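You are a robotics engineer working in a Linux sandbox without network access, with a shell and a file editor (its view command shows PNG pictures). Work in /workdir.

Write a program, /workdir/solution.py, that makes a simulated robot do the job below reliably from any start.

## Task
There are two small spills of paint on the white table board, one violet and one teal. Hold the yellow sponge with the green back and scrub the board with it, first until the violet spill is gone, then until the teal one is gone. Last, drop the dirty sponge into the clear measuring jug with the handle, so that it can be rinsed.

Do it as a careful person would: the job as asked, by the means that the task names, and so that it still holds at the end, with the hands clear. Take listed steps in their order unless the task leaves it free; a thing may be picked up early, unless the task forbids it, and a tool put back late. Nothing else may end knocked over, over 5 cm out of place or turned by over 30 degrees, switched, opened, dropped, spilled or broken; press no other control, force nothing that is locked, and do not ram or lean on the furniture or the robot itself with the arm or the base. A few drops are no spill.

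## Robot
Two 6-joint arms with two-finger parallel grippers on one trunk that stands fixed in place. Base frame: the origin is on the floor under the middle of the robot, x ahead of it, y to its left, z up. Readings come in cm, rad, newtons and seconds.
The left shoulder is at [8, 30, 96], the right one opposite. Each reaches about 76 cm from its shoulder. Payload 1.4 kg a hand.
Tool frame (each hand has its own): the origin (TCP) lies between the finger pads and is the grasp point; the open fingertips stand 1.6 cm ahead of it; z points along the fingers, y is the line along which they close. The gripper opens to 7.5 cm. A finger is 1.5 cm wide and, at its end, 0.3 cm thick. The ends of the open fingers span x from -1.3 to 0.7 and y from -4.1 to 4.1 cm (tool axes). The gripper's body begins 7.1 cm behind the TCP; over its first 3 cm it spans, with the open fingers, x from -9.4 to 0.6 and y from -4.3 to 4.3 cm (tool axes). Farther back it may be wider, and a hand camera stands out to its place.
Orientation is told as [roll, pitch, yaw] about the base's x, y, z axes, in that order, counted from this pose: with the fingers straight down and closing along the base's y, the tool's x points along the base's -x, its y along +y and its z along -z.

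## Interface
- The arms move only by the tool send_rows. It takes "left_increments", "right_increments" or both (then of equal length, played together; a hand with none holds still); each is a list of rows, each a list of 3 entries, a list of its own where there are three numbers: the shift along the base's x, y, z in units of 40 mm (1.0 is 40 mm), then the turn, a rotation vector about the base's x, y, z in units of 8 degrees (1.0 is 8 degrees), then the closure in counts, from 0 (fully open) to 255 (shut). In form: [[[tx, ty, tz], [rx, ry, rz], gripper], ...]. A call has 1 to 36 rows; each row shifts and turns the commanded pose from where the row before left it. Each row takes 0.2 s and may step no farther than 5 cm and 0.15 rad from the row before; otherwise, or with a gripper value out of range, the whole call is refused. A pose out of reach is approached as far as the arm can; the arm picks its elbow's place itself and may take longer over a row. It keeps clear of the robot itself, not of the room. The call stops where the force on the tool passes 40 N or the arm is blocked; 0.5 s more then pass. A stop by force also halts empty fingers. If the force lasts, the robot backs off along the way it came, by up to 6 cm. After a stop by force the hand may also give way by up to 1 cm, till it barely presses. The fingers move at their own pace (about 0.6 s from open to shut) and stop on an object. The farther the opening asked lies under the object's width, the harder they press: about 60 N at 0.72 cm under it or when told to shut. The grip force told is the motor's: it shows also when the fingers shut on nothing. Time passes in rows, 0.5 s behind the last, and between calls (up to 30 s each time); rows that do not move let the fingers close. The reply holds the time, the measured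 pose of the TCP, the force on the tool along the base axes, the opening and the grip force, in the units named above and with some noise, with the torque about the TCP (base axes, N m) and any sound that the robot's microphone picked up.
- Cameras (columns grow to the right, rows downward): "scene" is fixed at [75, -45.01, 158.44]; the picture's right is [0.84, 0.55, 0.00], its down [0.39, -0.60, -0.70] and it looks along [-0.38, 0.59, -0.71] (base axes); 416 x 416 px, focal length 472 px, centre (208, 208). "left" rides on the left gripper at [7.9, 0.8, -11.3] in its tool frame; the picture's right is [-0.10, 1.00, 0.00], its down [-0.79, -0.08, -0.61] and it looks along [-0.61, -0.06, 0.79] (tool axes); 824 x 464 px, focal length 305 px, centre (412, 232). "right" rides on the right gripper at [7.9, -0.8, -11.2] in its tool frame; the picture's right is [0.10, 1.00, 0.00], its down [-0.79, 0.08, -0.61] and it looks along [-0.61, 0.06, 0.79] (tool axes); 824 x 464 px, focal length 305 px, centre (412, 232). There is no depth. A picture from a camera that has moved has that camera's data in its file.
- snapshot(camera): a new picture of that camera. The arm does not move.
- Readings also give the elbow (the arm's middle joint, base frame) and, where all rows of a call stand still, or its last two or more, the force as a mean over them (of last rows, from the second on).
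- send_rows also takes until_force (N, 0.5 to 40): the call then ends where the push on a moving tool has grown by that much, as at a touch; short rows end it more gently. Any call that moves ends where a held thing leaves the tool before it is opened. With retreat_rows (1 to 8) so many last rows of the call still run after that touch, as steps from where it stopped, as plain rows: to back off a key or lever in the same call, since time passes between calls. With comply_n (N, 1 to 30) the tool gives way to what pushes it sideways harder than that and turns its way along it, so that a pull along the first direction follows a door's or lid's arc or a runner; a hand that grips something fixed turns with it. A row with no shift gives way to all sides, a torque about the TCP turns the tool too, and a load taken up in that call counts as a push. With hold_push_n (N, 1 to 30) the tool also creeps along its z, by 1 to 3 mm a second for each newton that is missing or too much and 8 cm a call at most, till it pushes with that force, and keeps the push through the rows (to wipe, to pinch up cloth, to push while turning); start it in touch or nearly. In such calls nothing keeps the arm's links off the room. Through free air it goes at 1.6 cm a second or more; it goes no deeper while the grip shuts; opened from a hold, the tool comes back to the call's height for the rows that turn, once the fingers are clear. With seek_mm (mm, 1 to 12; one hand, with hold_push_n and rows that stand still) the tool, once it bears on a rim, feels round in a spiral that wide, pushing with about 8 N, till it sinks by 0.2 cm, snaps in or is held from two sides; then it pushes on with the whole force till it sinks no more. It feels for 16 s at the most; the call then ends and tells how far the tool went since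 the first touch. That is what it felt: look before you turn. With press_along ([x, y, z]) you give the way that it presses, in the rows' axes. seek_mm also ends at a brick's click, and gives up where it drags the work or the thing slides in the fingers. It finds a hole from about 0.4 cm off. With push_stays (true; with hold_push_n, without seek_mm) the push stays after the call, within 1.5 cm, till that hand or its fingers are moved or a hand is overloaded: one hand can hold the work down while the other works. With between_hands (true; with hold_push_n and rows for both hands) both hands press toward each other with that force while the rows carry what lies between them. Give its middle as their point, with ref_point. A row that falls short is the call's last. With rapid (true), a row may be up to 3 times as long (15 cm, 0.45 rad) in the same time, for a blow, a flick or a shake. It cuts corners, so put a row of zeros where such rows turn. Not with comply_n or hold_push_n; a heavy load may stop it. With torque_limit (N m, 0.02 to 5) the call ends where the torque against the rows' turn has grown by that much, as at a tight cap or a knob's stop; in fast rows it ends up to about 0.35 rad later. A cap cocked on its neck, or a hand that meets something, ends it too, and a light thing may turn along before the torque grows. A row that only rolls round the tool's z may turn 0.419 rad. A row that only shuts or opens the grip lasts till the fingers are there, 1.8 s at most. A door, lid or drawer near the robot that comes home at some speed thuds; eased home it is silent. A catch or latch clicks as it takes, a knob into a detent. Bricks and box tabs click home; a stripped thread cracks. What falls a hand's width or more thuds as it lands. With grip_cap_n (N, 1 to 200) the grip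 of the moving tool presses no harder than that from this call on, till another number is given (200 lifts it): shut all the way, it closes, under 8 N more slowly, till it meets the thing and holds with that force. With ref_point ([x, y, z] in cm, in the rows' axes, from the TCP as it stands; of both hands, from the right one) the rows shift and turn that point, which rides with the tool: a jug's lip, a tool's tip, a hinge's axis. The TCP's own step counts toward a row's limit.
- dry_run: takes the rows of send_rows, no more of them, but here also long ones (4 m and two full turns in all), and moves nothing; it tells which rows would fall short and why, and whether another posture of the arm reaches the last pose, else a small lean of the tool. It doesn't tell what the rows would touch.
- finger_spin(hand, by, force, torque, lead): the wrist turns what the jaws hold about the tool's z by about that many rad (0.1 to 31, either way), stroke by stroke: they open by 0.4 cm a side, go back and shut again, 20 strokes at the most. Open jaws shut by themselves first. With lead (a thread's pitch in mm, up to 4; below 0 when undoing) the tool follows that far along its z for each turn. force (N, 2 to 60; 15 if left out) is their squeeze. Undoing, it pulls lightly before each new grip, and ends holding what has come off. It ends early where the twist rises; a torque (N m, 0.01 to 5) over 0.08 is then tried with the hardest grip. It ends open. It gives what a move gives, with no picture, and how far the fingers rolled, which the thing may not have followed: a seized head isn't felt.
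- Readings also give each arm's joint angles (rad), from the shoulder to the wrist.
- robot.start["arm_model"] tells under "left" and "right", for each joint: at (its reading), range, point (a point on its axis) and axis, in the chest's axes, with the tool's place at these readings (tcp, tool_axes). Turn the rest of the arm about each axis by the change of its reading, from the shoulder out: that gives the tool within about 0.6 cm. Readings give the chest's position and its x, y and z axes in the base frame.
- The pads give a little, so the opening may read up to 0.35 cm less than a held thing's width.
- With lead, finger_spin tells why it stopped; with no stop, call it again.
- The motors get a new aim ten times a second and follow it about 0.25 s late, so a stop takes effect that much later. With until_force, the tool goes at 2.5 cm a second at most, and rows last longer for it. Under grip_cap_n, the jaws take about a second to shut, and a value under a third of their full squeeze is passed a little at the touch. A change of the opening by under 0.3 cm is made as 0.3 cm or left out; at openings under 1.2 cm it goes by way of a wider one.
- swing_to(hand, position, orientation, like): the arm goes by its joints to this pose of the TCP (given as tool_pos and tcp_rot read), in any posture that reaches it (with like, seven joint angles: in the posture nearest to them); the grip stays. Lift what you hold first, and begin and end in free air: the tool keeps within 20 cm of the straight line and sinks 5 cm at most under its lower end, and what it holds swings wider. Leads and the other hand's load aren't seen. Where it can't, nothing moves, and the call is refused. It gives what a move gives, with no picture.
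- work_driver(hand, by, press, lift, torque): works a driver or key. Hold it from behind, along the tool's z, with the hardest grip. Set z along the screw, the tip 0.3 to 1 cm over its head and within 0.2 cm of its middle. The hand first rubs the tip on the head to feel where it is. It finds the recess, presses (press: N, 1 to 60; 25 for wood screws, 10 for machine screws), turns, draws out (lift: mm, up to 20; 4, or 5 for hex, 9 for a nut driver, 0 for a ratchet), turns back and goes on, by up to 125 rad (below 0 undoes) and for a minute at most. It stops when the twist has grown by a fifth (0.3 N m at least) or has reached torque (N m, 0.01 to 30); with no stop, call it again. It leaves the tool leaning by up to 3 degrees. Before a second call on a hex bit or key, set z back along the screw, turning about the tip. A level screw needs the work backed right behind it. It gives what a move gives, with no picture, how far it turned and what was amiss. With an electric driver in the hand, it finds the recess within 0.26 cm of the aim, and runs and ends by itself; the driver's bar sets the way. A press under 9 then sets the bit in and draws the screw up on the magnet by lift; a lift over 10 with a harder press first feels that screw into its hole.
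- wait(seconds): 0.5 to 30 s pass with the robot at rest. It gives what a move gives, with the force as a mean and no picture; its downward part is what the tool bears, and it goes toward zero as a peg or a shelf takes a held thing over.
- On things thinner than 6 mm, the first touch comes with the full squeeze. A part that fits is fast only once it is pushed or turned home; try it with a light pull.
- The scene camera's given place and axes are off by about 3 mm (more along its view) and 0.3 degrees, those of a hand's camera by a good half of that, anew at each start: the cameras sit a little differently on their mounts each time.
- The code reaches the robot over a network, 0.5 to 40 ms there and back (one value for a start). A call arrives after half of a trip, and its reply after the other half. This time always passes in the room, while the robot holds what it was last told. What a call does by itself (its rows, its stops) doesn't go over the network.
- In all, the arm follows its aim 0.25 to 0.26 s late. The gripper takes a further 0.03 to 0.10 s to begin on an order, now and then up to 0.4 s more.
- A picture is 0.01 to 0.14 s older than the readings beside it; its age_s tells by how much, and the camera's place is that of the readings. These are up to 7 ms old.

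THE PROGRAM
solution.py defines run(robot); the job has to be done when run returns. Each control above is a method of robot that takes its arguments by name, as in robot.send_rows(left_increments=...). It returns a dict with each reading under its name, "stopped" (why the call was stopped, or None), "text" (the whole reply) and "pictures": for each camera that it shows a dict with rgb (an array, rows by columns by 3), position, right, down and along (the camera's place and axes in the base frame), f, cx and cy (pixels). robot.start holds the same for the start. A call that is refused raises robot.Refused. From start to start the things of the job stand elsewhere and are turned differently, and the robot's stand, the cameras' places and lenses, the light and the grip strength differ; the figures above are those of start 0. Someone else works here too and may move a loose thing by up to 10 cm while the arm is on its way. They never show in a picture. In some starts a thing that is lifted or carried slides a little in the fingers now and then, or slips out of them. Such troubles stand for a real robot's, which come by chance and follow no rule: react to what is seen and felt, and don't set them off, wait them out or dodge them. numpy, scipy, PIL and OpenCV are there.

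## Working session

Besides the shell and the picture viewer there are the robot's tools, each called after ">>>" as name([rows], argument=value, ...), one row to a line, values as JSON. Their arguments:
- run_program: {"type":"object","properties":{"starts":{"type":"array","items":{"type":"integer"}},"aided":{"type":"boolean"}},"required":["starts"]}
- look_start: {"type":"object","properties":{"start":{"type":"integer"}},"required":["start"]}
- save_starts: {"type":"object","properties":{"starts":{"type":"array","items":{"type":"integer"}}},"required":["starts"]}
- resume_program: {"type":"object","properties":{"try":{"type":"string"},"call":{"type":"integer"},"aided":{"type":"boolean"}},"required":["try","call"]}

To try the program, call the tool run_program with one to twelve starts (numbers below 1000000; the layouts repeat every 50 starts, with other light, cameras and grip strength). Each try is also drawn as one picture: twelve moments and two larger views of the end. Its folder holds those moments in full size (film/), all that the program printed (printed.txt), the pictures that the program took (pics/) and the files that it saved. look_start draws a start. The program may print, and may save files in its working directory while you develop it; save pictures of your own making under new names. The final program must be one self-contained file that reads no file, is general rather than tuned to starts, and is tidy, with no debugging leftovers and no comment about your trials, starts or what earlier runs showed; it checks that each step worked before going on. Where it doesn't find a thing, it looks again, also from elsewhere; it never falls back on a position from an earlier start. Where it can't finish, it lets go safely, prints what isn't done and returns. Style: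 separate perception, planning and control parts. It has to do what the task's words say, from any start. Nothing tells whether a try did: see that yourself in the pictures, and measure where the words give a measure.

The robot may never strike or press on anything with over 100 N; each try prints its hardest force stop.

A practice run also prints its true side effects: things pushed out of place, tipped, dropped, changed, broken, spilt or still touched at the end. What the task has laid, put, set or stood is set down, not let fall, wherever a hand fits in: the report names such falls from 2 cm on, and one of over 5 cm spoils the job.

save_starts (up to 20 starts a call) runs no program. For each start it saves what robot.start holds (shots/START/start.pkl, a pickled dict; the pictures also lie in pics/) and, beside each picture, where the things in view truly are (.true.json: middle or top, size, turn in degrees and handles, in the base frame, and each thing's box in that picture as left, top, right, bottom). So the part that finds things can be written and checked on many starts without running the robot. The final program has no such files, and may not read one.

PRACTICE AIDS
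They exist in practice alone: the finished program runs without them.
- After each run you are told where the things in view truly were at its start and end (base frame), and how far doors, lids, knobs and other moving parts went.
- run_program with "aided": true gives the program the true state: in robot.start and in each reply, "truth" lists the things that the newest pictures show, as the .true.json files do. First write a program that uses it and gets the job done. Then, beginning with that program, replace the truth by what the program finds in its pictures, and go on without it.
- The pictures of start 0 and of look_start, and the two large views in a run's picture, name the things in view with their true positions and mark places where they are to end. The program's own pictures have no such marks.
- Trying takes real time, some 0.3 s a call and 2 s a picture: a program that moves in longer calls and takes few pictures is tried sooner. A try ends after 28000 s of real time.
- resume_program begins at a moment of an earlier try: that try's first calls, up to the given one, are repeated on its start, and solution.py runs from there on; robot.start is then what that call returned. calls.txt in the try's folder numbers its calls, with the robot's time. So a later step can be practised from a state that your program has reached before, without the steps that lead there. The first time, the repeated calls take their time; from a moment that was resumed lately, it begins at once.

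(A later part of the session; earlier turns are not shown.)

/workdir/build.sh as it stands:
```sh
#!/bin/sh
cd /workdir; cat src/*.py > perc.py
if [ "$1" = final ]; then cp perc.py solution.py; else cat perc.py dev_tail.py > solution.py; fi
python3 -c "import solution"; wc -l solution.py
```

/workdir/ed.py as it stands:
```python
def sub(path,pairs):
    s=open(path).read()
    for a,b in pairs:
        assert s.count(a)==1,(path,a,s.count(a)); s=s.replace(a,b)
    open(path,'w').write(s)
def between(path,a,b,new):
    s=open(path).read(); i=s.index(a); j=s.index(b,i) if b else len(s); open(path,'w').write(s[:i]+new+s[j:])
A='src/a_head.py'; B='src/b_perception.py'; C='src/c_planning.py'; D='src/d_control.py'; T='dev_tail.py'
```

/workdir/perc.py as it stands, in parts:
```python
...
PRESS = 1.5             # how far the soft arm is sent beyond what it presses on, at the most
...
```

```bash
cd /workdir && sed -n 1,300p src/d_control.py
```

```text
# ======================================================================================
# Control
# ======================================================================================

ROW_SHIFT, ROW_TURN, MOST_ROWS = 4.0, deg(8), 36
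STILL = (np.zeros(3), np.zeros(3))
MOST_RUBS, MOST_SLIPS, MOST_DRAGS, MOST_ROUNDS, MOST_STEPS_DOWN = 8, 6, 4, 16, 30
LEAST_GRIP = 2.5        # finger force, in N, under which the hand is empty


class Rig:
    """The robot with its latest readings, its two arms and its scene camera."""

    def __init__(self, robot):
        self.robot, self.readings = robot, robot.start
        self.arms = [Arm(self, side) for side in ("right", "left")]
        self.scene_pose = camera_pose(robot.start["pictures"]["scene"])
        # The scene camera is aimed over the middle of the work, at the height of the robot's chest.
        along, eye = self.scene_pose[:3, 2:].T
        self.site = (eye + along * (robot.start["chest position"][2] - eye[2]) / along[2])[:2]

    def picture(self, camera):
        return self.robot.snapshot(camera=camera)["pictures"][camera]

    def view(self, picture, frame, viewer=None):
        """A view in which the arms are masked, with room for error except on the one that looks."""
        balls = [arm.balls + [0, 0, 0, 0.2 if arm is viewer else 1.5] for arm in self.arms]
        return View(picture, frame, np.vstack(balls), self.site)

    def look(self):
        return self.view(self.picture("scene"), self.scene_pose)


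class Arm:
    """Moves one arm. Its joints are soft, so every move starts from where it measurably is."""

    def __init__(self, rig, side):
        self.rig, self.side = rig, side
        self.kinematics = Kinematics(rig.readings, side)
        self.opening = OPEN
        self.held = None            # the sponge in tool axes
        self.calibrated = False
        self.tried_grasps = []

    @property
    def angles(self):
        return np.array(self.rig.readings[f"{self.side}_joint angles"])[self.kinematics.joints]

    @property
    def pose(self):
        return self.kinematics.true_pose(self.angles)

    @property
    def balls(self):
        return self.kinematics.balls(self.angles, self.held)

    @property
    def other(self):
        return next(arm for arm in self.rig.arms if arm is not self)

    @property
    def feels_sponge(self):
        return self.held is not None and self.rig.readings[f"{self.side}_finger_force"] >= LEAST_GRIP

    @property
    def fell_short(self):
        return "out of reach" in self.rig.readings["text"]

    def press_at(self, tool):
        """How far the arm has to give way for a push of some 8 N. It is stiffer when it is folded."""
        return np.clip(np.linalg.norm((tool[:3, 3] - self.kinematics.base)[:2]) / 30, 0.7, PRESS)

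    def view_of(self, picture):
        return self.rig.view(picture, self.pose @ self.kinematics.camera, self)

    def look(self):
        return self.view_of(self.rig.picture(self.side))

    def send(self, steps):
        closure = round(255 * (1 - self.opening / OPEN))
        rows = [[(shift / ROW_SHIFT).tolist(), (spin / ROW_TURN).tolist(), closure]
                for shift, spin in steps]
        for first in range(0, len(rows), MOST_ROWS):
            reply = self.rig.robot.send_rows(**{f"{self.side}_increments": rows[first:first + MOST_ROWS]})
            self.rig.readings = reply
            if reply["stopped"]:
                kind = Slip if "left the tool" in reply["stopped"] else Setback
                raise kind(f"the {self.side} arm {reply['stopped']}")
            if self.fell_short:
                break

    def trace(self, waypoints, pace):
        """Make the same moves as lead from the first waypoint on, at most pace cm to a row."""
        poses = [self.kinematics.read_pose(self.kinematics.solve(waypoint)) for waypoint in waypoints]
        path = poses[:1]
        for goal in poses[1:]:
            if goal is poses[-1] or not is_near(path[-1], goal, 0.01, 0.001):
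                path += interpolate(path[-1], goal, pace, 0.12)
        self.send([step_between(*pair) for pair in zip(path, path[1:])] + [STILL])

    def follow(self, waypoints, pace=3.0):
        self.trace([self.pose] + waypoints, pace)

    def reach(self, goal, pace=1.0, tolerance=0.25):
        """Go straight to the goal and make up for what friction leaves of the way."""
        for _ in range(4):
            if is_near(self.pose, goal, tolerance, tolerance * deg(5)):
                break
            self.follow([goal], pace)

    def confirm(self, goal, tolerance):
        if not is_near(self.pose, goal, tolerance, tolerance * deg(6)):
            raise Shortfall(f"the {self.side} arm does not get to its pose")

    def pinch(self, held):
        self.held, self.opening = held, pinch_opening(held)
        for _ in range(4):
            with suppress(Slip):
                self.send([STILL] * 4)
                break
        self.steady_grip()

    def steady_grip(self):
        """Ask for the opening that the fingers have, since a correction is taken for a slip."""
        if self.feels_sponge:
            opening = self.rig.readings[f"{self.side}_opening"]
            self.opening = min(opening + 0.08, pinch_opening(self.held) + 0.5)

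    def release(self):
        self.held = None
        if self.opening < OPEN:
            self.opening = OPEN
            self.send([STILL] * 5)

    def keeps_push(self, move, *arguments):
        """Make a move that presses on the sponge, and tell whether the push is still on.

        The sponge can give so much that the robot stops as for a slip, and that takes the push off.
        """
        try:
            move(*arguments)
            return True
        except Slip:
            if not self.feels_sponge:
                raise
            return False
        finally:
            self.steady_grip()

    def touch_down(self, tool, press):
        """Lower the hand to about this pose, until the arm has given way by press cm."""
        self.reach(moved(tool, UP * 4), tolerance=0.5)
        self.confirm(moved(tool, UP * 4), 2.5)
        self.follow([moved(tool, UP * 1.5)], 0.8)
        given = 0.0
        for _ in range(MOST_STEPS_DOWN):
            height = self.pose[2, 3]
            if height < tool[2, 3] - 2.5:
                break
            step = np.clip(press - given + 0.15, 0.25, 0.5)
            kept = self.keeps_push(self.send, [(-step * UP, np.zeros(3))])
            if self.fell_short:
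                break
            given = max(given + step - (height - self.pose[2, 3]), 0.0) if kept else 0.0
            if given >= press:
                return
        raise Setback("the hand does not come to bear on the board")

    def wipe(self, path):
        """Go along the path with the push that was built up; after a stop, from where the hand is."""
        start, *path = path
        while path:
            lap = path[:ROWS_PER_LAP]
            kept = self.keeps_push(self.trace, [start] + lap, 2.5)
            if kept and not self.fell_short:
                start, path = lap[-1], path[len(lap):]
            else:
                reached = np.argmin([np.linalg.norm((tool - self.pose)[:2, 3]) for tool in lap])
                lost = 0.0 if kept else self.press_at(start)
                start = moved(self.pose, UP * (lap[0][2, 3] + lost - self.pose[2, 3]))
                path = path[reached + 1:]


@dataclass
class Chore:
    """The work on one spill."""
    spill: Spill
    lookout: tuple = (None, None)   # the arm and the pose from which the place is inspected
    before: list = None             # the views from there before any scrubbing
    rubbed: tuple = ()              # the places that were scrubbed so far
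    remains: list = None            # what was left at the last inspection
    clean: bool = False


class Job:
    """The steps of the job, what is known of the table, and how far the work has got."""

    def __init__(self, robot):
        self.rig = Rig(robot)
        self.sponge = self.jug = None
        self.sponge_home = None     # where the sponge was found first
        self.board = Board(hull_of(round_grid(self.rig.site, SEARCH_RANGE, 6.0)), np.zeros((0, 2)))
        self.drags = 0
        self.chores = {}            # by colour
        self.dirty = list(COLOURS)  # the colours whose turn is not over
        self.rinsing = False        # the sponge lies in the jug

    @property
    def spills(self):
        return [chore.spill for chore in self.chores.values()]

    # ---- Moving about ----

    def planner(self, arm):
        return Planner(arm.kinematics, arm.other.balls, self.rig.scene_pose[:3, 3], self.jug, self.board)

    def travel(self, arm, goal, over_jug=False):
        for distance, angle in ((1.5, deg(6)), (4.0, deg(15))):
            if not is_near(arm.pose, goal, distance, angle):
                arm.follow(self.planner(arm).route(arm.pose, goal, arm.held, over_jug))
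        arm.confirm(goal, 4.0)

    def rise(self, arm, height):
        arm.follow([moved(arm.pose, UP * height)], 1.5)

    def get_clear(self, arm):
        """Lift a hand that is down at the board or the jug."""
        tcp = arm.pose[:3, 3]
        at_jug = self.jug is not None and np.linalg.norm(tcp[:2] - self.jug.axis) < JUG_RIM_RADIUS
        if tcp[2] < (RIM_Z if at_jug else BOARD_Z) + HOVER:
            self.rise(arm, HOVER + 1)

    def lookouts(self):
        """Poses for both arms that show the known things above all, and the board round them."""
        places = [spill.centre for spill in self.spills]
        places += [] if self.sponge is None else [self.sponge.centre[:2]]
        points = [on_board(round_grid(self.rig.site, 30.0, 10.0))]
        points += [on_board(round_grid(place, 6.0, 3.0)) for place in places]
        points += [] if self.jug is None else [self.jug.surface[::10]]
        return list(zip(*(self.planner(arm).lookouts(np.vstack(points)) for arm in self.rig.arms)))

    def park(self, lookout):
        for arm, tool in zip(self.rig.arms, lookout):
            with suppress(Shortfall):
                self.travel(arm, tool)

    # ---- Looking ----

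    def sightings(self, arm, view):
        """The bearings of the sponge and the puddles in a hand view, for calibration."""
        known, seen = [], []
        sponge = self.sponge and track_sponge(view, self.sponge)
        if sponge:
            known, seen = list(self.sponge.corners), list(sponge.corners)
        for colour, chore in self.chores.items():
            again = chore.before is None and chore.spill.whole and find_spill(view, colour)
            if again and again.whole and np.linalg.norm(again.centre - chore.spill.centre) < 12:
                known.append(on_board(chore.spill.centre))
                seen.append(on_board(again.centre))
        if not known:
            return []
        return [Sighting(arm.angles, np.array(known), unit(carry(np.linalg.inv(view.frame), seen)))]

    def glance(self):
        """Note the things before anything moves. Better views replace these notes later."""
        scene = self.rig.look()
        self.note_things(scene)
        self.jug = find_jug([scene])
        for chore in self.chores.values():
            chore.spill = replace(chore.spill, whole=False)

    def note_spill(self, view, colour):
        """Note a spill that is new, or of which only a part was seen so far."""
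        chore = self.chores.get(colour)
        if chore is None or not (chore.spill.whole or chore.before):
            spill = find_spill(view, colour)
            if spill and chore is None:
                self.chores[colour] = Chore(spill)
            elif spill and spill.whole:
                chore.spill = spill

    def note_things(self, view):
        self.sponge = self.sponge or find_sponge(view)
        for colour in self.dirty:
            self.note_spill(view, colour)

    def sponge_in_jug(self, views):
        self.jug = find_jug(views) or self.jug
        return is_sponge_in_jug(views, self.jug)

    def follow_jug(self, arm, scene):
        """Look for the jug past the working arm, note it if it was moved, and tell if it was seen."""
        seen = find_jug([scene, arm.other.look()], self.jug.axis)
        if seen and np.linalg.norm(seen.axis - self.jug.axis) > 1.2:
            self.jug = seen
        return seen is not None

    def survey(self):
        """Find all things, with the arms out of the way; look from elsewhere for what is missing."""
        lookouts, self.sponge = self.lookouts(), None
```

```bash
cd /workdir && sed -n 300,600p src/d_control.py; cat dev_tail.py; cat chk.py; cat lg.sh
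```

```text
        lookouts, self.sponge = self.lookouts(), None
        for lookout in lookouts:
            self.park(lookout)
            scene = self.rig.look()
            pictures = {arm: self.rig.picture(arm.side) for arm in self.rig.arms}
            views = [arm.view_of(pictures[arm]) for arm in pictures]
            if not self.dirty and self.sponge_in_jug([scene] + views):
                self.rinsing = True
                return
            self.note_things(scene)
            for arm, view in zip(pictures, views):
                arm.kinematics.calibrate(self.sightings(arm, view))
            views = [arm.view_of(pictures[arm]) for arm in pictures]
            for view in views:
                self.note_things(view)
            jug = find_jug([scene] + views)
            self.jug = jug or self.jug
            found = {"sponge": self.sponge, "jug": jug}
            found.update({f"{colour} spill": self.chores.get(colour) for colour in self.dirty})
            missing = [name for name, thing in found.items() if thing is None]
            if not missing:
                if self.sponge_home is None:
                    self.sponge_home = self.sponge.centre[:2]
                self.board = find_board([scene] + views, self.sponge, self.spills)
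                self.park(lookouts[0])
                return
        raise Setback("cannot find the " + " and the ".join(missing))

    def calibrate(self, arm):
        """Look at the sponge from several sides, and make sure that it lay still meanwhile."""
        sponge, sightings = self.sponge, []
        for tool in self.planner(arm).calibration_poses(sponge):
            with suppress(Shortfall):
                self.travel(arm, tool)
                sightings += self.sightings(arm, arm.look())
        self.survey()
        if np.linalg.norm(self.sponge.corners[:, None] - sponge.corners, axis=2).min(1).max() > 0.8:
            raise Setback("the sponge was moved")
        if len(sightings) < 3:
            raise Setback("the hand camera does not get a good look at the sponge")
        arm.kinematics.calibrate(sightings)
        arm.calibrated = True

    # ---- Holding the sponge ----

    def choose(self, planning):
        """The arm whose plan is the cheapest, calibrated if the plan can be used, and that plan."""
        while True:
            plans = {arm: planning(arm, self.sponge) for arm in self.rig.arms}
            arm = min(plans, key=lambda each: plans[each].cost + 2 * (not each.calibrated))
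            if arm.calibrated or plans[arm].cost >= BARRED:
                return arm, plans[arm]
            self.calibrate(arm)

    def plan_grasp(self, arm, sponge):
        """The grasp that serves the remaining steps best, the earlier ones above all."""
        planner, costs = self.planner(arm), {}

        def use(held):
            key = np.ptp(held.corners, axis=0).round(1).tobytes()
            if key not in costs:
                steps = [planner.scrub(held, self.chores[colour].spill.centre) for colour in self.dirty]
                steps.append(planner.drop(held))
                costs[key] = sum(min(step.cost, BARRED / 2 / 3 ** k) for k, step in enumerate(steps))
            return costs[key]

        return planner.grasp(sponge, use, arm.tried_grasps)

    def drag_clear(self):
        """Draw the sponge out of a cramped place with the fingertips, towards the spills' middle."""
        self.drags += 1
        goal = np.mean([spill.centre for spill in self.spills], axis=0)
        arm, plan = self.choose(lambda each, sponge: self.planner(each).drag(sponge, goal))
        if plan.cost >= BARRED:
            raise Setback("no hand can touch the sponge")
        arm.opening = DRAG_OPENING
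        self.travel(arm, moved(plan.tool, UP * HOVER))
        arm.touch_down(plan.tool, arm.press_at(plan.tool))
        arm.follow([moved(arm.pose, plan.shift)], 0.8)
        self.rise(arm, HOVER)
        arm.release()

    def pick_up(self, arm, plan):
        if plan.cost >= BARRED:
            raise Setback("no hand can get at the sponge")
        arm.tried_grasps.append(plan.tool)
        sponge = self.close_in(arm, plan)
        arm.pinch(held_in(arm.pose, sponge))

    def close_in(self, arm, plan):
        """Bring the open fingers round the sponge, steering by the hand camera."""
        grip, sponge = np.linalg.inv(plan.sponge.frame) @ plan.tool, plan.sponge
        self.travel(arm, backed_off(plan.tool, 10))
        self.follow_jug(arm, self.rig.look())
        if self.planner(arm).risk(plan.tool, hand_balls(), -1.0) >= BARRED:
            raise Setback("the jug was moved into the hand's way")
        for back, tolerance in ((10, 9.0), (6.5, 1.0), (4, 0.3), (1.8, 0.45), (0, 0.7)):
            for _ in range(4):
                arm.reach(backed_off(sponge.frame @ grip, back), tolerance=0.5 if back > 5 else 0.2)
                sponge = track_sponge(arm.look(), sponge, 0.7)
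                if sponge is None or not is_near(sponge.frame, plan.sponge.frame, 3.5, deg(18)):
                    raise Setback("the sponge is not where it was")
                if abs((np.linalg.inv(arm.pose) @ sponge.frame @ grip)[1, 3]) < tolerance:
                    break
            else:
                raise Setback("the fingers do not line up with the sponge")
        return sponge

    def check_hold(self, arm):
        """Make sure that the sponge is well in the hand, and follow it where it has slid a little."""
        view = arm.look()
        seen = arm.feels_sponge and track_sponge(view, arm.held.carried(arm.pose), 0.65)
        if not seen:
            raise Setback("the sponge is not properly in the hand")
        held = held_in(arm.pose, seen, forward=-0.55)       # its pinched waist makes it look farther
        if not is_near(held.frame, arm.held.frame, 0.7, deg(10)):
            arm.held = held
        if held.centre[2] - held.half[2] > 0.8 or abs(held.centre[0]) > 2.5:
            raise Setback("the sponge has slid too far in the fingers")
        return view

    def put_down(self, arm):
        """Set the sponge on a free place of the board, from where it can be taken up well."""
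        planner, balls = self.planner(arm), hand_balls(arm.held)
        cleaned = [chore.spill.centre for chore in self.chores.values() if chore.clean]
        plans = []
        for place, swing in product([self.sponge_home] + cleaned, deg([0, 45, -45, 90, -90])):
            tool = holding_over(arm.held, place, planner.bearing(place) + swing)
            cost = planner.risk(tool, balls, 1.5) + abs(swing) + 0.3 * planner.overhang(tool)
            if cost < BARRED:
                grasps = [self.plan_grasp(each, arm.held.carried(tool)) for each in self.rig.arms]
                cost += min(cheapest(grasps).cost, BARRED) / 2
            plans.append(Plan(cost, tool))
        tool = cheapest(plans).tool
        self.travel(arm, moved(tool, UP * HOVER))
        with suppress(Setback):
            arm.touch_down(tool, 0.6)

    def let_go(self, arm):
        """Leave the hand open and clear of the board. It opens only once the sponge is set down."""
        for _ in range(3):
            with suppress(Setback, self.rig.robot.Refused):
                if arm.feels_sponge:
                    self.put_down(arm)
                arm.release()
                self.get_clear(arm)
                return

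    # ---- Scrubbing ----

    def inspect(self, arm, chore):
        """Views of the spill's place by the hand and the scene camera, always from the same pose."""
        site = chore.spill.centre
        if chore.lookout[0] is not arm:
            ends = [self.sponge_home, self.jug.axis, arm.kinematics.base[:2]]
            ends += [spill.centre for spill in self.spills]
            places = [site + distance * unit(end - site) for end in ends for distance in (12, 16, 20)
                      if distance < np.linalg.norm(end - site) + 3]
            plan = self.planner(arm).inspection(arm.held, site, places)
            if plan.cost >= BARRED:
                raise Setback("this hold gives no look at the paint")
            chore.lookout = (arm, plan.tool)
        self.travel(arm, chore.lookout[1])
        arm.reach(chore.lookout[1], tolerance=0.5)
        views = [self.check_hold(arm), self.rig.look()]
        self.follow_jug(arm, views[1])
        return views

    def plan_rub(self, arm, place):
        plan = self.planner(arm).scrub(arm.held, place)
        if plan.cost >= BARRED:
            raise Setback("this hold does not reach the paint")
        return plan

    def rub(self, arm, place):
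        self.travel(arm, moved(self.plan_rub(arm, place).tool, UP * HOVER))
        self.check_hold(arm)
        self.follow_jug(arm, self.rig.look())
        plan = self.plan_rub(arm, place)
        arm.touch_down(plan.tool, arm.press_at(plan.tool))
        arm.wipe(spiral(plan))
        self.rise(arm, HOVER + PRESS)

    def scrub(self, arm, colour):
        """Scrub the spill, then whatever is left of it, until the board is clean there."""
        chore = self.chores[colour]
        if chore.before is None:
            before = self.inspect(arm, chore)
            for view in reversed(before):
                self.note_spill(view, colour)
            chore.before = before
        while not chore.clean and len(chore.rubbed) < MOST_RUBS:
            place = (chore.remains or [chore.spill])[0].centre
            if chore.remains and self.planner(arm).scrub(arm.held, place).cost >= BARRED:
                place = chore.spill.centre
            self.rub(arm, place)
            chore.rubbed += (place,)
            after = self.inspect(arm, chore)
            marks, in_sight = find_remains(chore.before, after, chore.spill, colour, self.jug)
            # A speck that stays as it is under the sponge is an old stain of the board.
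            chore.remains = [mark for mark in marks if mark.radius > 0.6 or all(
                np.linalg.norm(mark.centre - earlier) > 1.0 for earlier in chore.rubbed[1:])]
            chore.clean = not chore.remains and in_sight > 0.8
            if not chore.clean and len(chore.rubbed) % 3 == 0:
                raise Setback("this hold does not get the paint off")
        self.dirty.remove(colour)

    # ---- Dropping the sponge ----

    def drop(self, arm):
        """Hold the sponge into the jug's mouth, wherever the jug stands by then, and let go."""
        for _ in range(6):
            held, jug, plan = arm.held, self.jug, self.planner(arm).drop(arm.held)
            if plan.cost >= BARRED:
                raise Setback("this hold does not reach the jug")
            high = backed_off(moved(plan.tool, UP * 10), 4)
            self.travel(arm, high, over_jug=True)
            for tool in (high, moved(plan.tool, UP * 4), plan.tool):
                arm.reach(tool, tolerance=1.5 if tool is high else 0.35)
                if tool is not plan.tool:
                    self.check_hold(arm)
                if not self.follow_jug(arm, self.rig.look()):
                    raise Setback("the jug is not where it was")
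                if arm.held is not held or self.jug is not jug:
                    break
            else:
                arm.confirm(plan.tool, 1.2)
                arm.release()
                arm.follow([moved(plan.tool, UP * 4), high], 1.5)
                return
        raise Setback("the sponge and the jug do not line up")

    # ---- The whole job ----

    def use_sponge(self, arm):
        """Scrub and drop. After a slip the work goes on if the hold is still seen to be good."""
        for _ in range(MOST_SLIPS):
            with suppress(Slip):
                self.get_clear(arm)
                self.check_hold(arm)
                while self.dirty:
                    self.scrub(arm, self.dirty[0])
                self.drop(arm)
                return
        raise Setback("the sponge keeps slipping")

    def advance(self):
        self.survey()
        if self.rinsing:
            return
        arm, plan = self.choose(self.plan_grasp)
        if self.planner(arm).is_cramped(plan) and self.drags < MOST_DRAGS:
            self.drag_clear()
        else:
            self.pick_up(arm, plan)
            self.use_sponge(arm)

    def do(self):
        self.glance()
        for arm in self.rig.arms:
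            with suppress(Setback):
                self.rise(arm, 11.0)
        for _ in range(MOST_ROUNDS):
            try:
                self.advance()
            except (Setback, self.rig.robot.Refused) as trouble:
                print(f"Setback: {trouble}")
                for arm in self.rig.arms:
                    self.let_go(arm)
            if self.rinsing:
                return
        with suppress(Setback, self.rig.robot.Refused):
            self.park(self.lookouts()[0])


def run(robot):
    job = Job(robot)
    job.do()
    undone = [f"the {colour} spill is not seen to be gone" for colour in COLOURS
              if colour not in job.chores or not job.chores[colour].clean]
    undone += ["the sponge is not seen in the jug"] * (not job.rinsing)
    if undone:
        print("Not done: " + "; ".join(undone) + ".")
    else:
        print("Both spills are gone and the sponge is in the jug.")


# ---------------- DEV ----------------
import pickle as _pk, time as _tm, traceback as _tb
np.set_printoptions(precision=2, suppress=True, linewidth=170)
_L = []; _D = {'views': [], 'held': [], 'paint': []}; _S = {'truth': {}, 'n': 0, 'job': None}
def _log(*a):
    _L.append('%5.1f %3d ' % (_S['job'].rig.readings['t'] if _S['job'] else 0, _S['n']) + ' '.join(str(x) for x in a))
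    open('log.txt', 'w').write('\n'.join(_L) + '\n')
class _Robot:
    def __init__(s, r): s.r = r; s.start = r.start; s.Refused = r.Refused; s._t(r.start)
    def _t(s, rep):
        _S['last'] = [t['name'] for t in rep.get('truth', [])]
        for t in rep.get('truth', []): _S['truth'][t['name']] = t
        return rep
    def send_rows(s, **k):
        _S['n'] += 1; rep = s.r.send_rows(**k)
        if rep['stopped']: _log('STOP', rep['stopped'][:90])
        if 'out of reach' in rep['text']: _log('SHORT', len(list(k.values())[0]), [l for l in rep['text'].split('\n') if 'out of reach' in l][0][45:170])
        return rep
    def snapshot(s, **k):
        _S['n'] += 1; rep = s._t(s.r.snapshot(**k)); _S['k'] = _S.get('k', -1) + 1; rep['pictures'][k['camera']]['n'] = '%d_%s' % (_S['k'], k['camera']); return rep
def _true(n):
    t = _S['truth'].get(n)
    if t is None: return np.full(3, np.nan)
    if n == 'sponge': return np.array(t['centre'])
    return np.r_[np.array(t['centre'][:2]) - 1.45 * heading(deg(t['yaw']))[:2], t['yaw']]
def _wrap(owner, name, after):
    f = owner[name] if isinstance(owner, dict) else getattr(owner, name)
    def g(*a, **k):
        try: r = f(*a, **k)
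        except Setback as e:
            if not getattr(e, 'seen', 0): e.seen = 1; _log('SETBACK in', name, e)
            raise
        try: after(r, *a, **k)
        except Exception: _log('logerr', name, _tb.format_exc()[-300:])
        return r
    if isinstance(owner, dict): owner[name] = g
    else: setattr(owner, name, g)
def _ypt(T): return np.degrees(Rotation.from_matrix(T[:3, :3] @ np.diag([-1., 1, -1])).as_euler('xyz')[::-1] * [1, -1, 1]).round(0)
def _vi(r, v, p, f, b, site): v.n = p.get('n'); _D['views'].append((v.n, f, b))
_wrap(View, '__init__', _vi)
_wrap(Job, 'park', lambda r, j, l: _log('park', [(t[:3, 3], _ypt(t)[:2]) for t in l]))
_wrap(Job, '__init__', lambda r, j, rb: _S.update(job=j))
_wrap(Job, 'survey', lambda r, j: _log('survey rinsing', j.rinsing, 'sponge', j.sponge and (j.sponge.centre, j.sponge.lie[2]), 'true', _true('sponge'), {c: (s.spill.centre, s.spill.whole) for c, s in j.chores.items()}))
def _fj(r, views, near=None):
    pl = square_grid(r.axis if r else _true('measuring jug')[:2], 2.5, .1).reshape(-1, 2) if r or 'measuring jug' in _S['truth'] else None
    sc = [] if pl is None else [jug_scores(v, pl) for v in views]
    _log('jug', r and (r.axis, np.degrees(r.handles).round().astype(int)[[0, -1]], len(r.handles)), 'true', _true('measuring jug'), [(v.n, round(float(s.max()), 2), pl[s.argmax()].round(1)) for v, s in zip(views, sc)])
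_wrap(globals(), 'find_jug', _fj)
_wrap(globals(), 'is_sponge_in_jug', lambda r, vs, j: _log('injug', r, [(v.n, [round(float(np.linalg.norm(np.cross(v.rays(p.middle), on_board(j.axis, 4.5) - v.eye))), 1) for p in [SpongePatch(v, m) for m in blobs(v.sponge_coloured, 25)] if np.linalg.norm(np.cross(v.rays(p.middle), on_board(j.axis, 4.5) - v.eye)) < 9]) for v in vs], 'true', _true('sponge')))
_wrap(Kinematics, 'calibrate', lambda r, k, s: (_log('calib', k.base[1].round(), [len(x.places) for x in s], np.degrees(k.offsets).round(1), k.shift), _D.update({'sight%d' % k.base[1].round(): [(x.angles, x.places, x.directions) for x in k.sightings]})))
_wrap(Job, 'choose', lambda r, j, s: _log('choose', r[0].side, round(r[1].cost, 1), r[1].tool[:3, 3], _ypt(r[1].tool), 'shift', r[1].shift, 'clutter', round(j.planner(r[0]).room_from_clutter(carry_balls(r[1].tool, hand_balls())), 1)))
_wrap(Job, 'close_in', lambda r, j, a, p: _log('closed in', 'err in tool', (np.linalg.inv(a.pose) @ r.frame @ np.linalg.inv(p.sponge.frame) @ p.tool)[:3, 3], 'seen-plan', r.centre - p.sponge.centre, 'seen-true', r.centre - _true('sponge')))
def _ch(r, j, a):
    _log('hold', a.rig.readings[a.side + '_opening'], a.rig.readings[a.side + '_finger_force'], 'held', a.held.centre, 'seen', _S['tr'][0], _S['tr'][1], 'est-true', a.held.carried(a.pose).centre - _true('sponge'), 'tcp', a.pose[:3, 3], _ypt(a.pose))
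    _D['held'].append((a.side, a.angles, a.held.centre, _true('sponge')))
_wrap(Job, 'check_hold', _ch)
def _tr(r, v, e, *a):
    if r is None: _log('track none', v.n); _D.setdefault('track', []).append((v.n, e.frame, e.lie, None)); return
    T = np.linalg.inv(v.frame @ np.linalg.inv(_S['job'].rig.arms['left' in v.n].kinematics.camera)) @ r.frame
    _D.setdefault('track', []).append((v.n, e.frame, e.lie, r.frame))
    _S['tr'] = (T[:3, 3], 'pitch %.0f ag %.2f %s' % (np.degrees(np.arctan2(T[2, 0], -T[0, 0])), max(p.agreement(r) for p in sponge_patches(v)), v.n))
_wrap(globals(), 'track_sponge', _tr)
_wrap(Arm, 'touch_down', lambda r, a, t, p: _log('down', a.pose[:3, 3] - t[:3, 3], 'F', a.rig.readings[a.side + '_force'], _ypt(t)))
_wrap(globals(), 'spiral', lambda r, p: _log('spiral', p.radii, round(p.cost, 1)))
def _wr(r, b, a, s, c, j): _log('remains', c, [(m.centre, round(m.radius, 2)) for m in r[0]][:5], 'insight %.2f' % r[1], [v.n for v in b + a]); _D['paint'].append((c, s.centre, s.radius, [(v.n, v.frame, v.balls) for v in b + a], (j.axis, j.handles)))
_wrap(globals(), 'find_remains', _wr)
_wrap(Arm, 'release', lambda r, a: a.pose[2, 3] < 100 and _log('release', a.side, a.pose[:3, 3], _ypt(a.pose)))
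for _n in ('advance', 'rub', 'drop', 'pick_up', 'calibrate', 'drag_clear'): _wrap(Job, _n, lambda *a: None)
_run = run
def run(robot):
    try: _run(_Robot(robot))
    except Exception: _log(_tb.format_exc()); raise
    finally: _pk.dump(_D, open('dev.pkl', 'wb'))
# chk.py run... : first and last scene picture, and amplified darkening in the scene, right and left pictures
import sys
from devlib import *
rows=[]
for run in sys.argv[1:]:
    f=picfiles(run); L=lambda p: cv2.imread(p+'.png')
    sc=[p for p in f if p.endswith('scene')]; a,b=L(sc[1]),L(sc[-1]); 
    fa,fb=[np.log(cv2.GaussianBlur(x.astype(np.float32)+4,(0,0),0.8)) for x in(a,b)]
    d=fb-fa; d-=np.median(d.reshape(-1,3),0)
    row=np.hstack([a,b,np.clip(170+d*600,0,255).astype(np.uint8)]); cv2.putText(row,run[4:],(5,20),0,0.7,(0,0,255),2); rows.append(row)
if len(rows)%2: rows.append(rows[0]*0)
im=np.vstack([np.hstack(rows[i:i+2]) for i in range(0,len(rows),2)])
cv2.imwrite('tmp/m.png',cv2.resize(im,None,fx=.75,fy=.75,interpolation=cv2.INTER_AREA))
#!/bin/sh
# lg.sh run [grep -v pattern]
sed 's/np.float64//g; s/array//g; s/[(]\+\[/[/g; s/\][)]\+/]/g; s/  \+/ /g; s/, /,/g' runs/$1/log.txt | grep -Ev "${2:-^$}" | cut -c1-${3:-200}
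```

```bash
cd /workdir && cp -r src src_030 && python3 - <<'E'
from ed import *
sub(D,[('''        """How far the arm has to give way for a push of some 8 N. It is stiffer when it is folded."""
        return np.clip(np.linalg.norm((tool[:3, 3] - self.kinematics.base)[:2]) / 30, 0.7, PRESS)
''','''        """How far the arm has to give way for a push of some 7 N. It is stiffer when it is folded."""
        reach = np.linalg.norm((tool[:3, 3] - self.kinematics.base)[:2])
        return np.clip((reach / 40) ** 2, 0.55, PRESS)
''')])
E
./build.sh; ls runs | tail -30; awk 'length>106' src/*.py
```

```text
1715 solution.py
028_start613
028_start618
028_start620
028_start622
028_start624
028_start625
028_start627
028_start631
029_start604
029_start713
029_start720
029_start721
029_start722
029_start723
029_start725
029_start726
029_start727
029_start728
029_start729
029_start730
030_start604
030_start713
030_start720
030_start722
030_start725
030_start727
030_start804
030_start809
030_start816
030_start827
```

>>> run_program(starts=[927,920,925,904,922,913,909,916])

```text
start 927: the program ran to its end; ended at 195 s after 118 calls; force stops 0; side effects: none; picture: runs/031_start927/film.png
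truly, at the start (base frame, cm): sponge middle [24.2, -38.4, 77.6]; measuring jug middle [47.9, -16.3, 83.2], turned -22.0 degrees; spirit level middle [43.5, -56.0, 78.6], turned -90.0 degrees; paint tray middle [67.5, 30.0, 81.1], turned to 0.0 degrees (shut 0.0, open 360.0); turntable middle [67.2, 29.9, 77.9], turned -90.0 degrees; dial middle [68.0, -43.0, 80.8], turned to 0.0 degrees (shut 0.0, open 355.0); cream grip mat middle [69.8, 27.0, 76.2], turned -80.0 degrees; wet bloom painting middle [72.2, 27.7, 83.6], turned -115.0 degrees; timer middle [68.0, -43.0, 77.7], turned -90.0 degrees; flat brush middle [54.0, -63.0, 76.8], turned -90.0 degrees; magenta-tipped stir stick middle [56.5, 63.5, 76.1], turned -4.0 degrees; paper towel middle [77.7, -19.6, 76.0], its own corners [[62.7, -6.7, 76.1], [64.9, -34.6, 76.0], [92.7, -32.4, 76.0], [90.5, -4.6, 76.1]], 100% lying open; violet-tipped stir stick middle [57.0, 66.5, 76.1], turned 2.0 degrees; black-tipped stir stick middle [56.0, 69.7, 76.1], turned -1.0 degrees
truly, at the end (base frame, cm): sponge middle [46.0, -15.4, 81.1]; measuring jug middle [47.9, -16.3, 83.2], turned -22.0 degrees
truly, parts that move: paint tray turns from 0 (shut) to 360 (open) degrees: 0 at the start, 0 to 0 on the way, 0 at the end; dial turns from 0 (shut) to 355 (open) degrees: 0 at the start, 0 to 0 on the way, 0 at the end; medium pump slides from 0 (shut) to 13 (open) mm: -0 at the start, -0 to -0 on the way, -0 at the end; gas knob of the torch turns from 0 (shut) to 90 (open) degrees: 0 at the start, 0 to 0 on the way, 0 at the end
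Both spills are gone and the sponge is in the jug.

start 920: the program ran to its end; ended at 207 s after 132 calls; force stops 0; side effects: none; picture: runs/031_start920/film.png
truly, at the start (base frame, cm): sponge middle [30.1, -1.9, 77.6]; measuring jug middle [56.7, 17.7, 83.2], turned -111.0 degrees; spirit level middle [53.5, -21.0, 78.6], turned -90.0 degrees; cup of varnish middle [52.0, -48.0, 79.6], turned -90.0 degrees; flat brush middle [64.0, -28.0, 76.8], turned -90.0 degrees; jug of pouring medium middle [72.0, -46.0, 83.3], turned -90.0 degrees; blower switch middle [82.0, -26.9, 81.4], slid to 0.0 (shut 0.0, open 1.4); paint blower middle [80.5, -24.1, 78.5], turned -62.0 degrees; dial middle [78.0, -8.0, 80.8], turned to 0.0 degrees (shut 0.0, open 355.0)
truly, at the end (base frame, cm): sponge middle [56.6, 18.6, 81.1]; measuring jug middle [56.7, 17.7, 83.2], turned -111.0 degrees; cup of varnish middle [52.0, -48.0, 79.6], turned -90.0 degrees; spirit level middle [53.5, -21.0, 78.6], turned -90.0 degrees; medium pump middle [70.1, -46.0, 93.9], slid to -0.0 (shut 0.0, open 1.3)
truly, parts that move: blower switch slides from 0 (shut) to 14 (open) mm: 0 at the start, 0 to 0 on the way, 0 at the end; dial turns from 0 (shut) to 355 (open) degrees: 0 at the start, 0 to 0 on the way, 0 at the end; medium pump slides from 0 (shut) to 13 (open) mm: -0 at the start, -0 to -0 on the way, -0 at the end; gas knob of the torch turns from 0 (shut) to 90 (open) degrees: 0 at the start, 0 to 0 on the way, 0 at the end; igniter of the torch slides from 0 (shut) to 4 (open) mm: -0 at the start, -0 to -0 on the way, -0 at the end
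Both spills are gone and the sponge is in the jug.

start 925: the program ran to its end; ended at 212 s after 130 calls; force stops 0; side effects: none; picture: runs/031_start925/film.png
truly, at the start (base frame, cm): sponge middle [30.8, -4.0, 77.6]; measuring jug middle [62.9, 17.2, 83.2], turned -118.0 degrees; spirit level middle [53.5, -21.0, 78.6], turned -90.0 degrees; cup of varnish middle [52.0, -48.0, 79.6], turned -90.0 degrees; flat brush middle [64.0, -28.0, 76.8], turned -90.0 degrees; jug of pouring medium middle [72.0, -46.0, 83.3], turned -90.0 degrees; blower switch middle [82.0, -26.9, 81.4], slid to 0.0 (shut 0.0, open 1.4); paint blower middle [80.5, -24.1, 78.5], turned -62.0 degrees; dial middle [78.0, -8.0, 80.8], turned to 0.0 degrees (shut 0.0, open 355.0)
truly, at the end (base frame, cm): sponge middle [63.9, 18.4, 80.9]; measuring jug middle [62.9, 17.2, 83.2], turned -118.0 degrees; cup of varnish middle [52.0, -48.0, 79.6], turned -90.0 degrees; spirit level middle [53.5, -21.0, 78.6], turned -90.0 degrees; medium pump middle [70.1, -46.0, 93.9], slid to -0.0 (shut 0.0, open 1.3)
truly, parts that move: blower switch slides from 0 (shut) to 14 (open) mm: 0 at the start, 0 to 0 on the way, 0 at the end; dial turns from 0 (shut) to 355 (open) degrees: 0 at the start, 0 to 0 on the way, 0 at the end; medium pump slides from 0 (shut) to 13 (open) mm: -0 at the start, -0 to -0 on the way, -0 at the end; gas knob of the torch turns from 0 (shut) to 90 (open) degrees: 0 at the start, 0 to 0 on the way, 0 at the end; igniter of the torch slides from 0 (shut) to 4 (open) mm: -0 at the start, -0 to -0 on the way, -0 at the end
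Both spills are gone and the sponge is in the jug.

start 904: the program ran to its end; ended at 213 s after 135 calls; force stops 0; side effects: none; picture: runs/031_start904/film.png
truly, at the start (base frame, cm): sponge middle [47.6, -8.8, 77.6]; measuring jug middle [47.2, 12.9, 83.2], turned -118.0 degrees; paper towel middle [68.8, 34.0, 76.0], its own corners [[49.1, 32.5, 76.1], [70.3, 14.4, 76.0], [88.4, 35.6, 76.0], [67.2, 53.7, 76.1]], 100% lying open; spirit level middle [70.4, -15.9, 78.6], turned -45.0 degrees; cream grip mat middle [30.3, 61.4, 76.2], turned -35.0 degrees; paint tray middle [26.5, 61.9, 81.1], turned to 0.0 degrees (shut 0.0, open 360.0); dial middle [78.5, 10.6, 80.8], turned to 0.0 degrees (shut 0.0, open 355.0); timer middle [78.5, 10.6, 77.7], turned -45.0 degrees
truly, at the end (base frame, cm): sponge middle [48.2, 14.3, 80.8]; measuring jug middle [47.3, 12.9, 83.2], turned -118.0 degrees; wet bloom painting middle [31.5, 63.5, 83.6], turned -70.0 degrees; paint tray middle [26.5, 61.9, 81.1], turned to 0.0 degrees (shut 0.0, open 360.0); cream grip mat middle [30.3, 61.4, 76.2], turned -35.0 degrees
truly, parts that move: paint tray turns from 0 (shut) to 360 (open) degrees: 0 at the start, 0 to 0 on the way, 0 at the end; dial turns from 0 (shut) to 355 (open) degrees: 0 at the start, 0 to 0 on the way, 0 at the end; medium pump slides from 0 (shut) to 13 (open) mm: -0 at the start, -0 to -0 on the way, -0 at the end; gas knob of the torch turns from 0 (shut) to 90 (open) degrees: 0 at the start, 0 to 0 on the way, 0 at the end; igniter of the torch slides from 0 (shut) to 4 (open) mm: -0 at the start, -0 to -0 on the way, -0 at the end
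Both spills are gone and the sponge is in the jug.

start 922: the program ran to its end; ended at 207 s after 130 calls; force stops 0; side effects: none; picture: runs/031_start922/film.png
truly, at the start (base frame, cm): sponge middle [48.7, -17.3, 77.6]; measuring jug middle [49.0, 9.2, 83.2], turned 127.0 degrees; wet bloom painting middle [35.0, 60.0, 83.6], turned -70.0 degrees; paint tray middle [30.0, 58.4, 81.1], turned to 0.0 degrees (shut 0.0, open 360.0); cream grip mat middle [33.8, 57.9, 76.2], turned -35.0 degrees; paper towel middle [72.3, 30.5, 76.0], its own corners [[52.6, 29.0, 76.1], [73.9, 10.8, 76.0], [92.0, 32.1, 76.0], [70.8, 50.2, 76.1]], 100% lying open; spirit level middle [73.9, -19.4, 78.6], turned -45.0 degrees
truly, at the end (base frame, cm): sponge middle [50.1, 8.3, 80.9]; measuring jug middle [49.0, 9.2, 83.2], turned 127.0 degrees; wet bloom painting middle [35.0, 60.0, 83.6], turned -70.0 degrees; paint tray middle [30.0, 58.4, 81.1], turned to 0.0 degrees (shut 0.0, open 360.0); turntable middle [29.9, 58.1, 77.9], turned -45.0 degrees; cream grip mat middle [33.8, 57.9, 76.2], turned -35.0 degrees
truly, parts that move: paint tray turns from 0 (shut) to 360 (open) degrees: 0 at the start, 0 to 0 on the way, 0 at the end; dial turns from 0 (shut) to 355 (open) degrees: 0 at the start, 0 to 0 on the way, 0 at the end; gas knob of the torch turns from 0 (shut) to 90 (open) degrees: 0 at the start, 0 to 0 on the way, 0 at the end; igniter of the torch slides from 0 (shut) to 4 (open) mm: -0 at the start, -0 to -0 on the way, -0 at the end
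Both spills are gone and the sponge is in the jug.

start 913: the program ran to its end; ended at 207 s after 130 calls; force stops 0; side effects: none; picture: runs/031_start913/film.png
truly, at the start (base frame, cm): sponge middle [45.6, -8.6, 77.6]; measuring jug middle [50.3, 20.4, 83.2], turned -136.0 degrees; paper towel middle [68.8, 41.1, 76.0], its own corners [[49.1, 39.6, 76.1], [70.3, 21.4, 76.0], [88.4, 42.7, 76.0], [67.2, 60.8, 76.1]], 100% lying open; spirit level middle [70.4, -8.8, 78.6], turned -45.0 degrees; cream grip mat middle [30.3, 68.5, 76.2], turned -35.0 degrees; wet bloom painting middle [31.5, 70.6, 83.6], turned -70.0 degrees; paint tray middle [26.5, 69.0, 81.1], turned to 0.0 degrees (shut 0.0, open 360.0); dial middle [78.5, 17.7, 80.8], turned to 0.0 degrees (shut 0.0, open 355.0); timer middle [78.5, 17.7, 77.7], turned -45.0 degrees
truly, at the end (base frame, cm): sponge middle [51.2, 21.6, 80.9]; measuring jug middle [50.3, 20.4, 83.2], turned -136.0 degrees; wet bloom painting middle [31.5, 70.6, 83.6], turned -70.0 degrees; paint tray middle [26.5, 69.0, 81.1], turned to 0.0 degrees (shut 0.0, open 360.0); cream grip mat middle [30.3, 68.5, 76.2], turned -35.0 degrees
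truly, parts that move: paint tray turns from 0 (shut) to 360 (open) degrees: 0 at the start, 0 to 0 on the way, 0 at the end; dial turns from 0 (shut) to 355 (open) degrees: 0 at the start, 0 to 0 on the way, 0 at the end; blower switch slides from 0 (shut) to 14 (open) mm: 0 at the start, 0 to 0 on the way, 0 at the end; medium pump slides from 0 (shut) to 13 (open) mm: -0 at the start, -0 to -0 on the way, -0 at the end; gas knob of the torch turns from 0 (shut) to 90 (open) degrees: 0 at the start, 0 to 0 on the way, 0 at the end; igniter of the torch slides from 0 (shut) to 4 (open) mm: -0 at the start, -0 to -0 on the way, -0 at the end; spray cleaner trigger turns from 0 (shut) to 20 (open) degrees: -0 at the start, -0 to -0 on the way, -0 at the end
Both spills are gone and the sponge is in the jug.

start 909: the program ran to its end; ended at 289 s after 186 calls; force stops 0; side effects: none; picture: runs/031_start909/film.png
truly, at the start (base frame, cm): sponge middle [47.2, -10.3, 77.6]; measuring jug middle [70.9, 15.6, 83.2], turned 136.0 degrees; paint tray middle [37.1, 65.5, 81.1], turned to 0.0 degrees (shut 0.0, open 360.0); cream grip mat middle [40.9, 65.0, 76.2], turned -35.0 degrees; wet bloom painting middle [42.1, 67.0, 83.6], turned -70.0 degrees; paper towel middle [79.4, 37.6, 76.0], its own corners [[59.7, 36.0, 76.1], [80.9, 17.9, 76.0], [99.0, 39.1, 76.0], [77.8, 57.2, 76.1]], 100% lying open
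truly, at the end (base frame, cm): sponge middle [71.5, 13.7, 81.1]; measuring jug middle [70.9, 15.6, 83.2], turned 136.0 degrees; paint tray middle [37.1, 65.5, 81.1], turned to 0.0 degrees (shut 0.0, open 360.0); wet bloom painting middle [42.1, 67.0, 83.6], turned -70.0 degrees; turntable middle [37.0, 65.1, 77.9], turned -45.0 degrees; cream grip mat middle [40.9, 65.0, 76.2], turned -35.0 degrees
truly, parts that move: paint tray turns from 0 (shut) to 360 (open) degrees: 0 at the start, 0 to 0 on the way, 0 at the end; dial turns from 0 (shut) to 355 (open) degrees: 0 at the start, 0 to 0 on the way, 0 at the end; medium pump slides from 0 (shut) to 13 (open) mm: -0 at the start, -0 to -0 on the way, -0 at the end; spray cleaner trigger turns from 0 (shut) to 20 (open) degrees: -0 at the start, -0 to -0 on the way, -0 at the end; gas knob of the torch turns from 0 (shut) to 90 (open) degrees: 0 at the start, 0 to 0 on the way, 0 at the end
Setback: this hold does not reach the jug
Both spills are gone and the sponge is in the jug.

start 916: the program ran to its end; ended at 211 s after 134 calls; force stops 0; side effects: none; picture: runs/031_start916/film.png
truly, at the start (base frame, cm): sponge middle [51.1, -2.8, 77.6]; measuring jug middle [49.5, 17.5, 83.2], turned -45.0 degrees; paper towel middle [68.8, 41.1, 76.0], its own corners [[49.1, 39.6, 76.1], [70.3, 21.4, 76.0], [88.4, 42.7, 76.0], [67.2, 60.8, 76.1]], 100% lying open; spirit level middle [70.4, -8.8, 78.6], turned -45.0 degrees; dial middle [78.5, 17.7, 80.8], turned to 0.0 degrees (shut 0.0, open 355.0); cream grip mat middle [30.3, 68.5, 76.2], turned -35.0 degrees; wet bloom painting middle [31.5, 70.6, 83.6], turned -70.0 degrees; paint tray middle [26.5, 69.0, 81.1], turned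 to 0.0 degrees (shut 0.0, open 360.0); timer middle [78.5, 17.7, 77.7], turned -45.0 degrees
truly, at the end (base frame, cm): sponge middle [48.1, 17.8, 81.1]; measuring jug middle [49.5, 17.5, 83.2], turned -45.0 degrees; wet bloom painting middle [31.5, 70.6, 83.6], turned -70.0 degrees; paint tray middle [26.5, 69.0, 81.1], turned to 0.0 degrees (shut 0.0, open 360.0); cream grip mat middle [30.3, 68.5, 76.2], turned -35.0 degrees
truly, parts that move: dial turns from 0 (shut) to 355 (open) degrees: 0 at the start, 0 to 0 on the way, 0 at the end; paint tray turns from 0 (shut) to 360 (open) degrees: 0 at the start, 0 to 0 on the way, 0 at the end; medium pump slides from 0 (shut) to 13 (open) mm: -0 at the start, -0 to -0 on the way, -0 at the end; gas knob of the torch turns from 0 (shut) to 90 (open) degrees: 0 at the start, 0 to 0 on the way, 0 at the end; igniter of the torch slides from 0 (shut) to 4 (open) mm: -0 at the start, -0 to -0 on the way, -0 at the end
Both spills are gone and the sponge is in the jug.
```

```bash
cd /workdir && for s in 927 920 925 904 922 913 909 916; do echo == $s; ./lg.sh 031_start$s '^$' 170 | grep -E 'down|remains|STOP|SETBACK|spiral'; done; python3 chk.py $(for s in 927 920 925 904 922 913 909 916; do echo 031_start$s; done) 2>&1 | tail -3
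```

```text
== 927
 75.0 57 down [ 0.04 0.21 -0.19] F [0.6,0.7,7.7] [-47. -2. 0.]
 75.0 57 spiral [4.5 3. 3. 4.5 4.5 4.5 4.5 4.5 4.5 4.5 4.5 4.5] 1.5
119.3 71 remains violet [] insight 1.00 ['22_right','23_scene','28_right','29_scene']
133.2 86 down [-0.02 -0.05 0.1 ] F [-1.4,2.7,6.7] [-43. -2. -0.]
133.2 86 spiral [4.5 4.5 4.5 4.5 4.5 4.5 4.5 4.5 4.5 4.5 4.5 4.5] 0.0
177.4 101 remains teal [] insight 1.00 ['31_right','32_scene','37_right','38_scene']
== 920
 82.9 65 down [ 0.35 -0.13 -0.77] F [-3.0,0.6,8.5] [-26. 24. 0.]
 82.9 65 spiral [3.75 3.75 4.5 4.5 4.5 4.5 4.5 4.5 4.5 4.5 4.5 3.75] 0.1
127.9 80 remains violet [] insight 1.00 ['22_left','23_scene','28_left','29_scene']
144.0 99 down [ 0.19 -0.47 -0.75] F [-1.3,0.6,5.6] [-54. 24. -0.]
144.0 99 spiral [4.5 4.5 4.5 4.5 4.5 4.5 4.5 4.5 4.5 4.5 4.5 4.5] 0.0
188.6 114 remains teal [] insight 1.00 ['31_left','32_scene','37_left','38_scene']
== 925
 86.6 63 down [ 0.64 -0.21 -0.68] F [-1.1,1.2,8.1] [-27. 24. 0.]
 86.6 63 spiral [4.5 4.5 4.5 4.5 4.5 4.5 4.5 4.5 4.5 4.5 4.5 4.5] 0.0
131.6 78 remains violet [] insight 1.00 ['22_left','23_scene','28_left','29_scene']
147.4 96 down [ 0.07 -0.29 -0.46] F [-2.8,4.2,6.3] [-55. 24. -0.]
147.4 96 spiral [4.5 4.5 4.5 4.5 4.5 4.5 4.5 4.5 4.5 3.75 3. 3.75] 0.3
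191.7 111 remains teal [] insight 1.00 ['31_left','32_scene','37_left','38_scene']
== 904
 62.3 45 STOP stopped in row 3 (right hand): the held thing left the tool; the commanded pose is now the
 82.6 66 down [ 0.5 0.41 -0.75] F [-5.3,-3.2,11.4] [43. 30. -0.]
 82.6 66 spiral [4.5 2.25 2.25 3.75 4.5 4.5 4.5 4.5 4.5 4.5 4.5 4.5 ] 1.0
128.7 82 remains violet [] insight 1.00 ['22_right','23_scene','28_right','29_scene']
146.4 101 down [ 0.85 0.12 -0.74] F [-1.7,-0.4,7.1] [ 9. 30. 0.]
146.4 101 spiral [4.5 4.5 4.5 4.5 4.5 4.5 4.5 4.5 4.5 4.5 4.5 4.5] 0.0
191.2 116 remains teal [] insight 1.00 ['31_right','32_scene','37_right','38_scene']
== 922
 79.8 62 down [ 0.17 0.21 -0.45] F [-2.2,-2.0,7.0] [-29. 24. -0.]
 79.8 62 spiral [4.5 3. 2.25 3. 4.5 4.5 4.5 4.5 4.5 4.5 4.5 4.5 ] 1.9
125.4 77 remains violet [] insight 1.00 ['22_right','23_scene','28_right','29_scene']
141.3 96 down [ 0.45 0.09 -0.73] F [-1.5,-0.4,5.7] [ 4. 24. 0.]
141.3 96 spiral [4.5 4.5 4.5 4.5 4.5 4.5 4.5 4.5 4.5 4.5 4.5 4.5] 0.0
185.8 111 remains teal [] insight 1.00 ['31_right','32_scene','37_right','38_scene']
== 913
 58.0 43 STOP stopped in row 4 (right hand): the held thing left the tool; the commanded pose is now the
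 79.1 64 down [ 0.24 0.36 -0.31] F [-3.5,-4.1,6.8] [49. 24. -0.]
 79.1 64 spiral [4.5 4.5 3.75 4.5 4.5 4.5 4.5 4.5 4.5 4.5 4.5 4.5 ] 0.0
124.1 79 remains violet [] insight 1.00 ['22_right','23_scene','28_right','29_scene']
141.2 98 down [ 0.44 0.26 -0.45] F [-3.9,-1.2,6.5] [16. 24. 0.]
141.2 98 spiral [4.5 4.5 4.5 4.5 4.5 4.5 4.5 4.5 4.5 4.5 4.5 4.5] 0.0
184.9 112 remains teal [] insight 1.00 ['31_right','32_scene','37_right','38_scene']
== 909
 85.6 67 down [ 1.04 0.8 -0.35] F [-1.8,-0.8,5.9] [38. 36. 0.]
 85.6 67 spiral [4.5 4.5 4.5 4.5 4.5 4.5 4.5 4.5 4.5 4.5 4.5 4.5] 0.0
130.6 82 remains violet [] insight 1.00 ['22_right','23_scene','28_right','29_scene']
148.0 100 down [ 0.5 0.1 -0.55] F [-6.0,-1.6,4.6] [10. 36. 0.]
148.0 100 spiral [3. 3. 4.5 4.5 4.5 4.5 4.5 4.5 4.5 4.5 4.5 4.5] 0.4
192.9 115 remains teal [] insight 1.00 ['31_right','32_scene','37_right','38_scene']
192.9 115 SETBACK in drop this hold does not reach the jug
207.5 124 down [0.32 0.38 0.07] F [-1.0,-1.0,3.4] [38. 36. 0.]
== 916
 82.0 66 down [ 0.27 0.1 -0.69] F [-1.8,-0.9,7.1] [48. 18. 0.]
 82.0 66 spiral [3. 2.25 2.25 3. 4.5 4.5 4.5 4.5 4.5 4.5 4.5 4.5 ] 1.2
127.0 81 remains violet [] insight 1.00 ['22_right','23_scene','28_right','29_scene']
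144.9 101 down [ 0.46 0.11 -0.56] F [-1.0,-0.4,4.4] [16. 18. -0.]
144.9 101 spiral [3.75 3.75 4.5 4.5 4.5 4.5 4.5 4.5 4.5 4.5 4.5 4.5 ] 0.1
188.7 115 remains teal [] insight 1.00 ['31_right','32_scene','37_right','38_scene']
```

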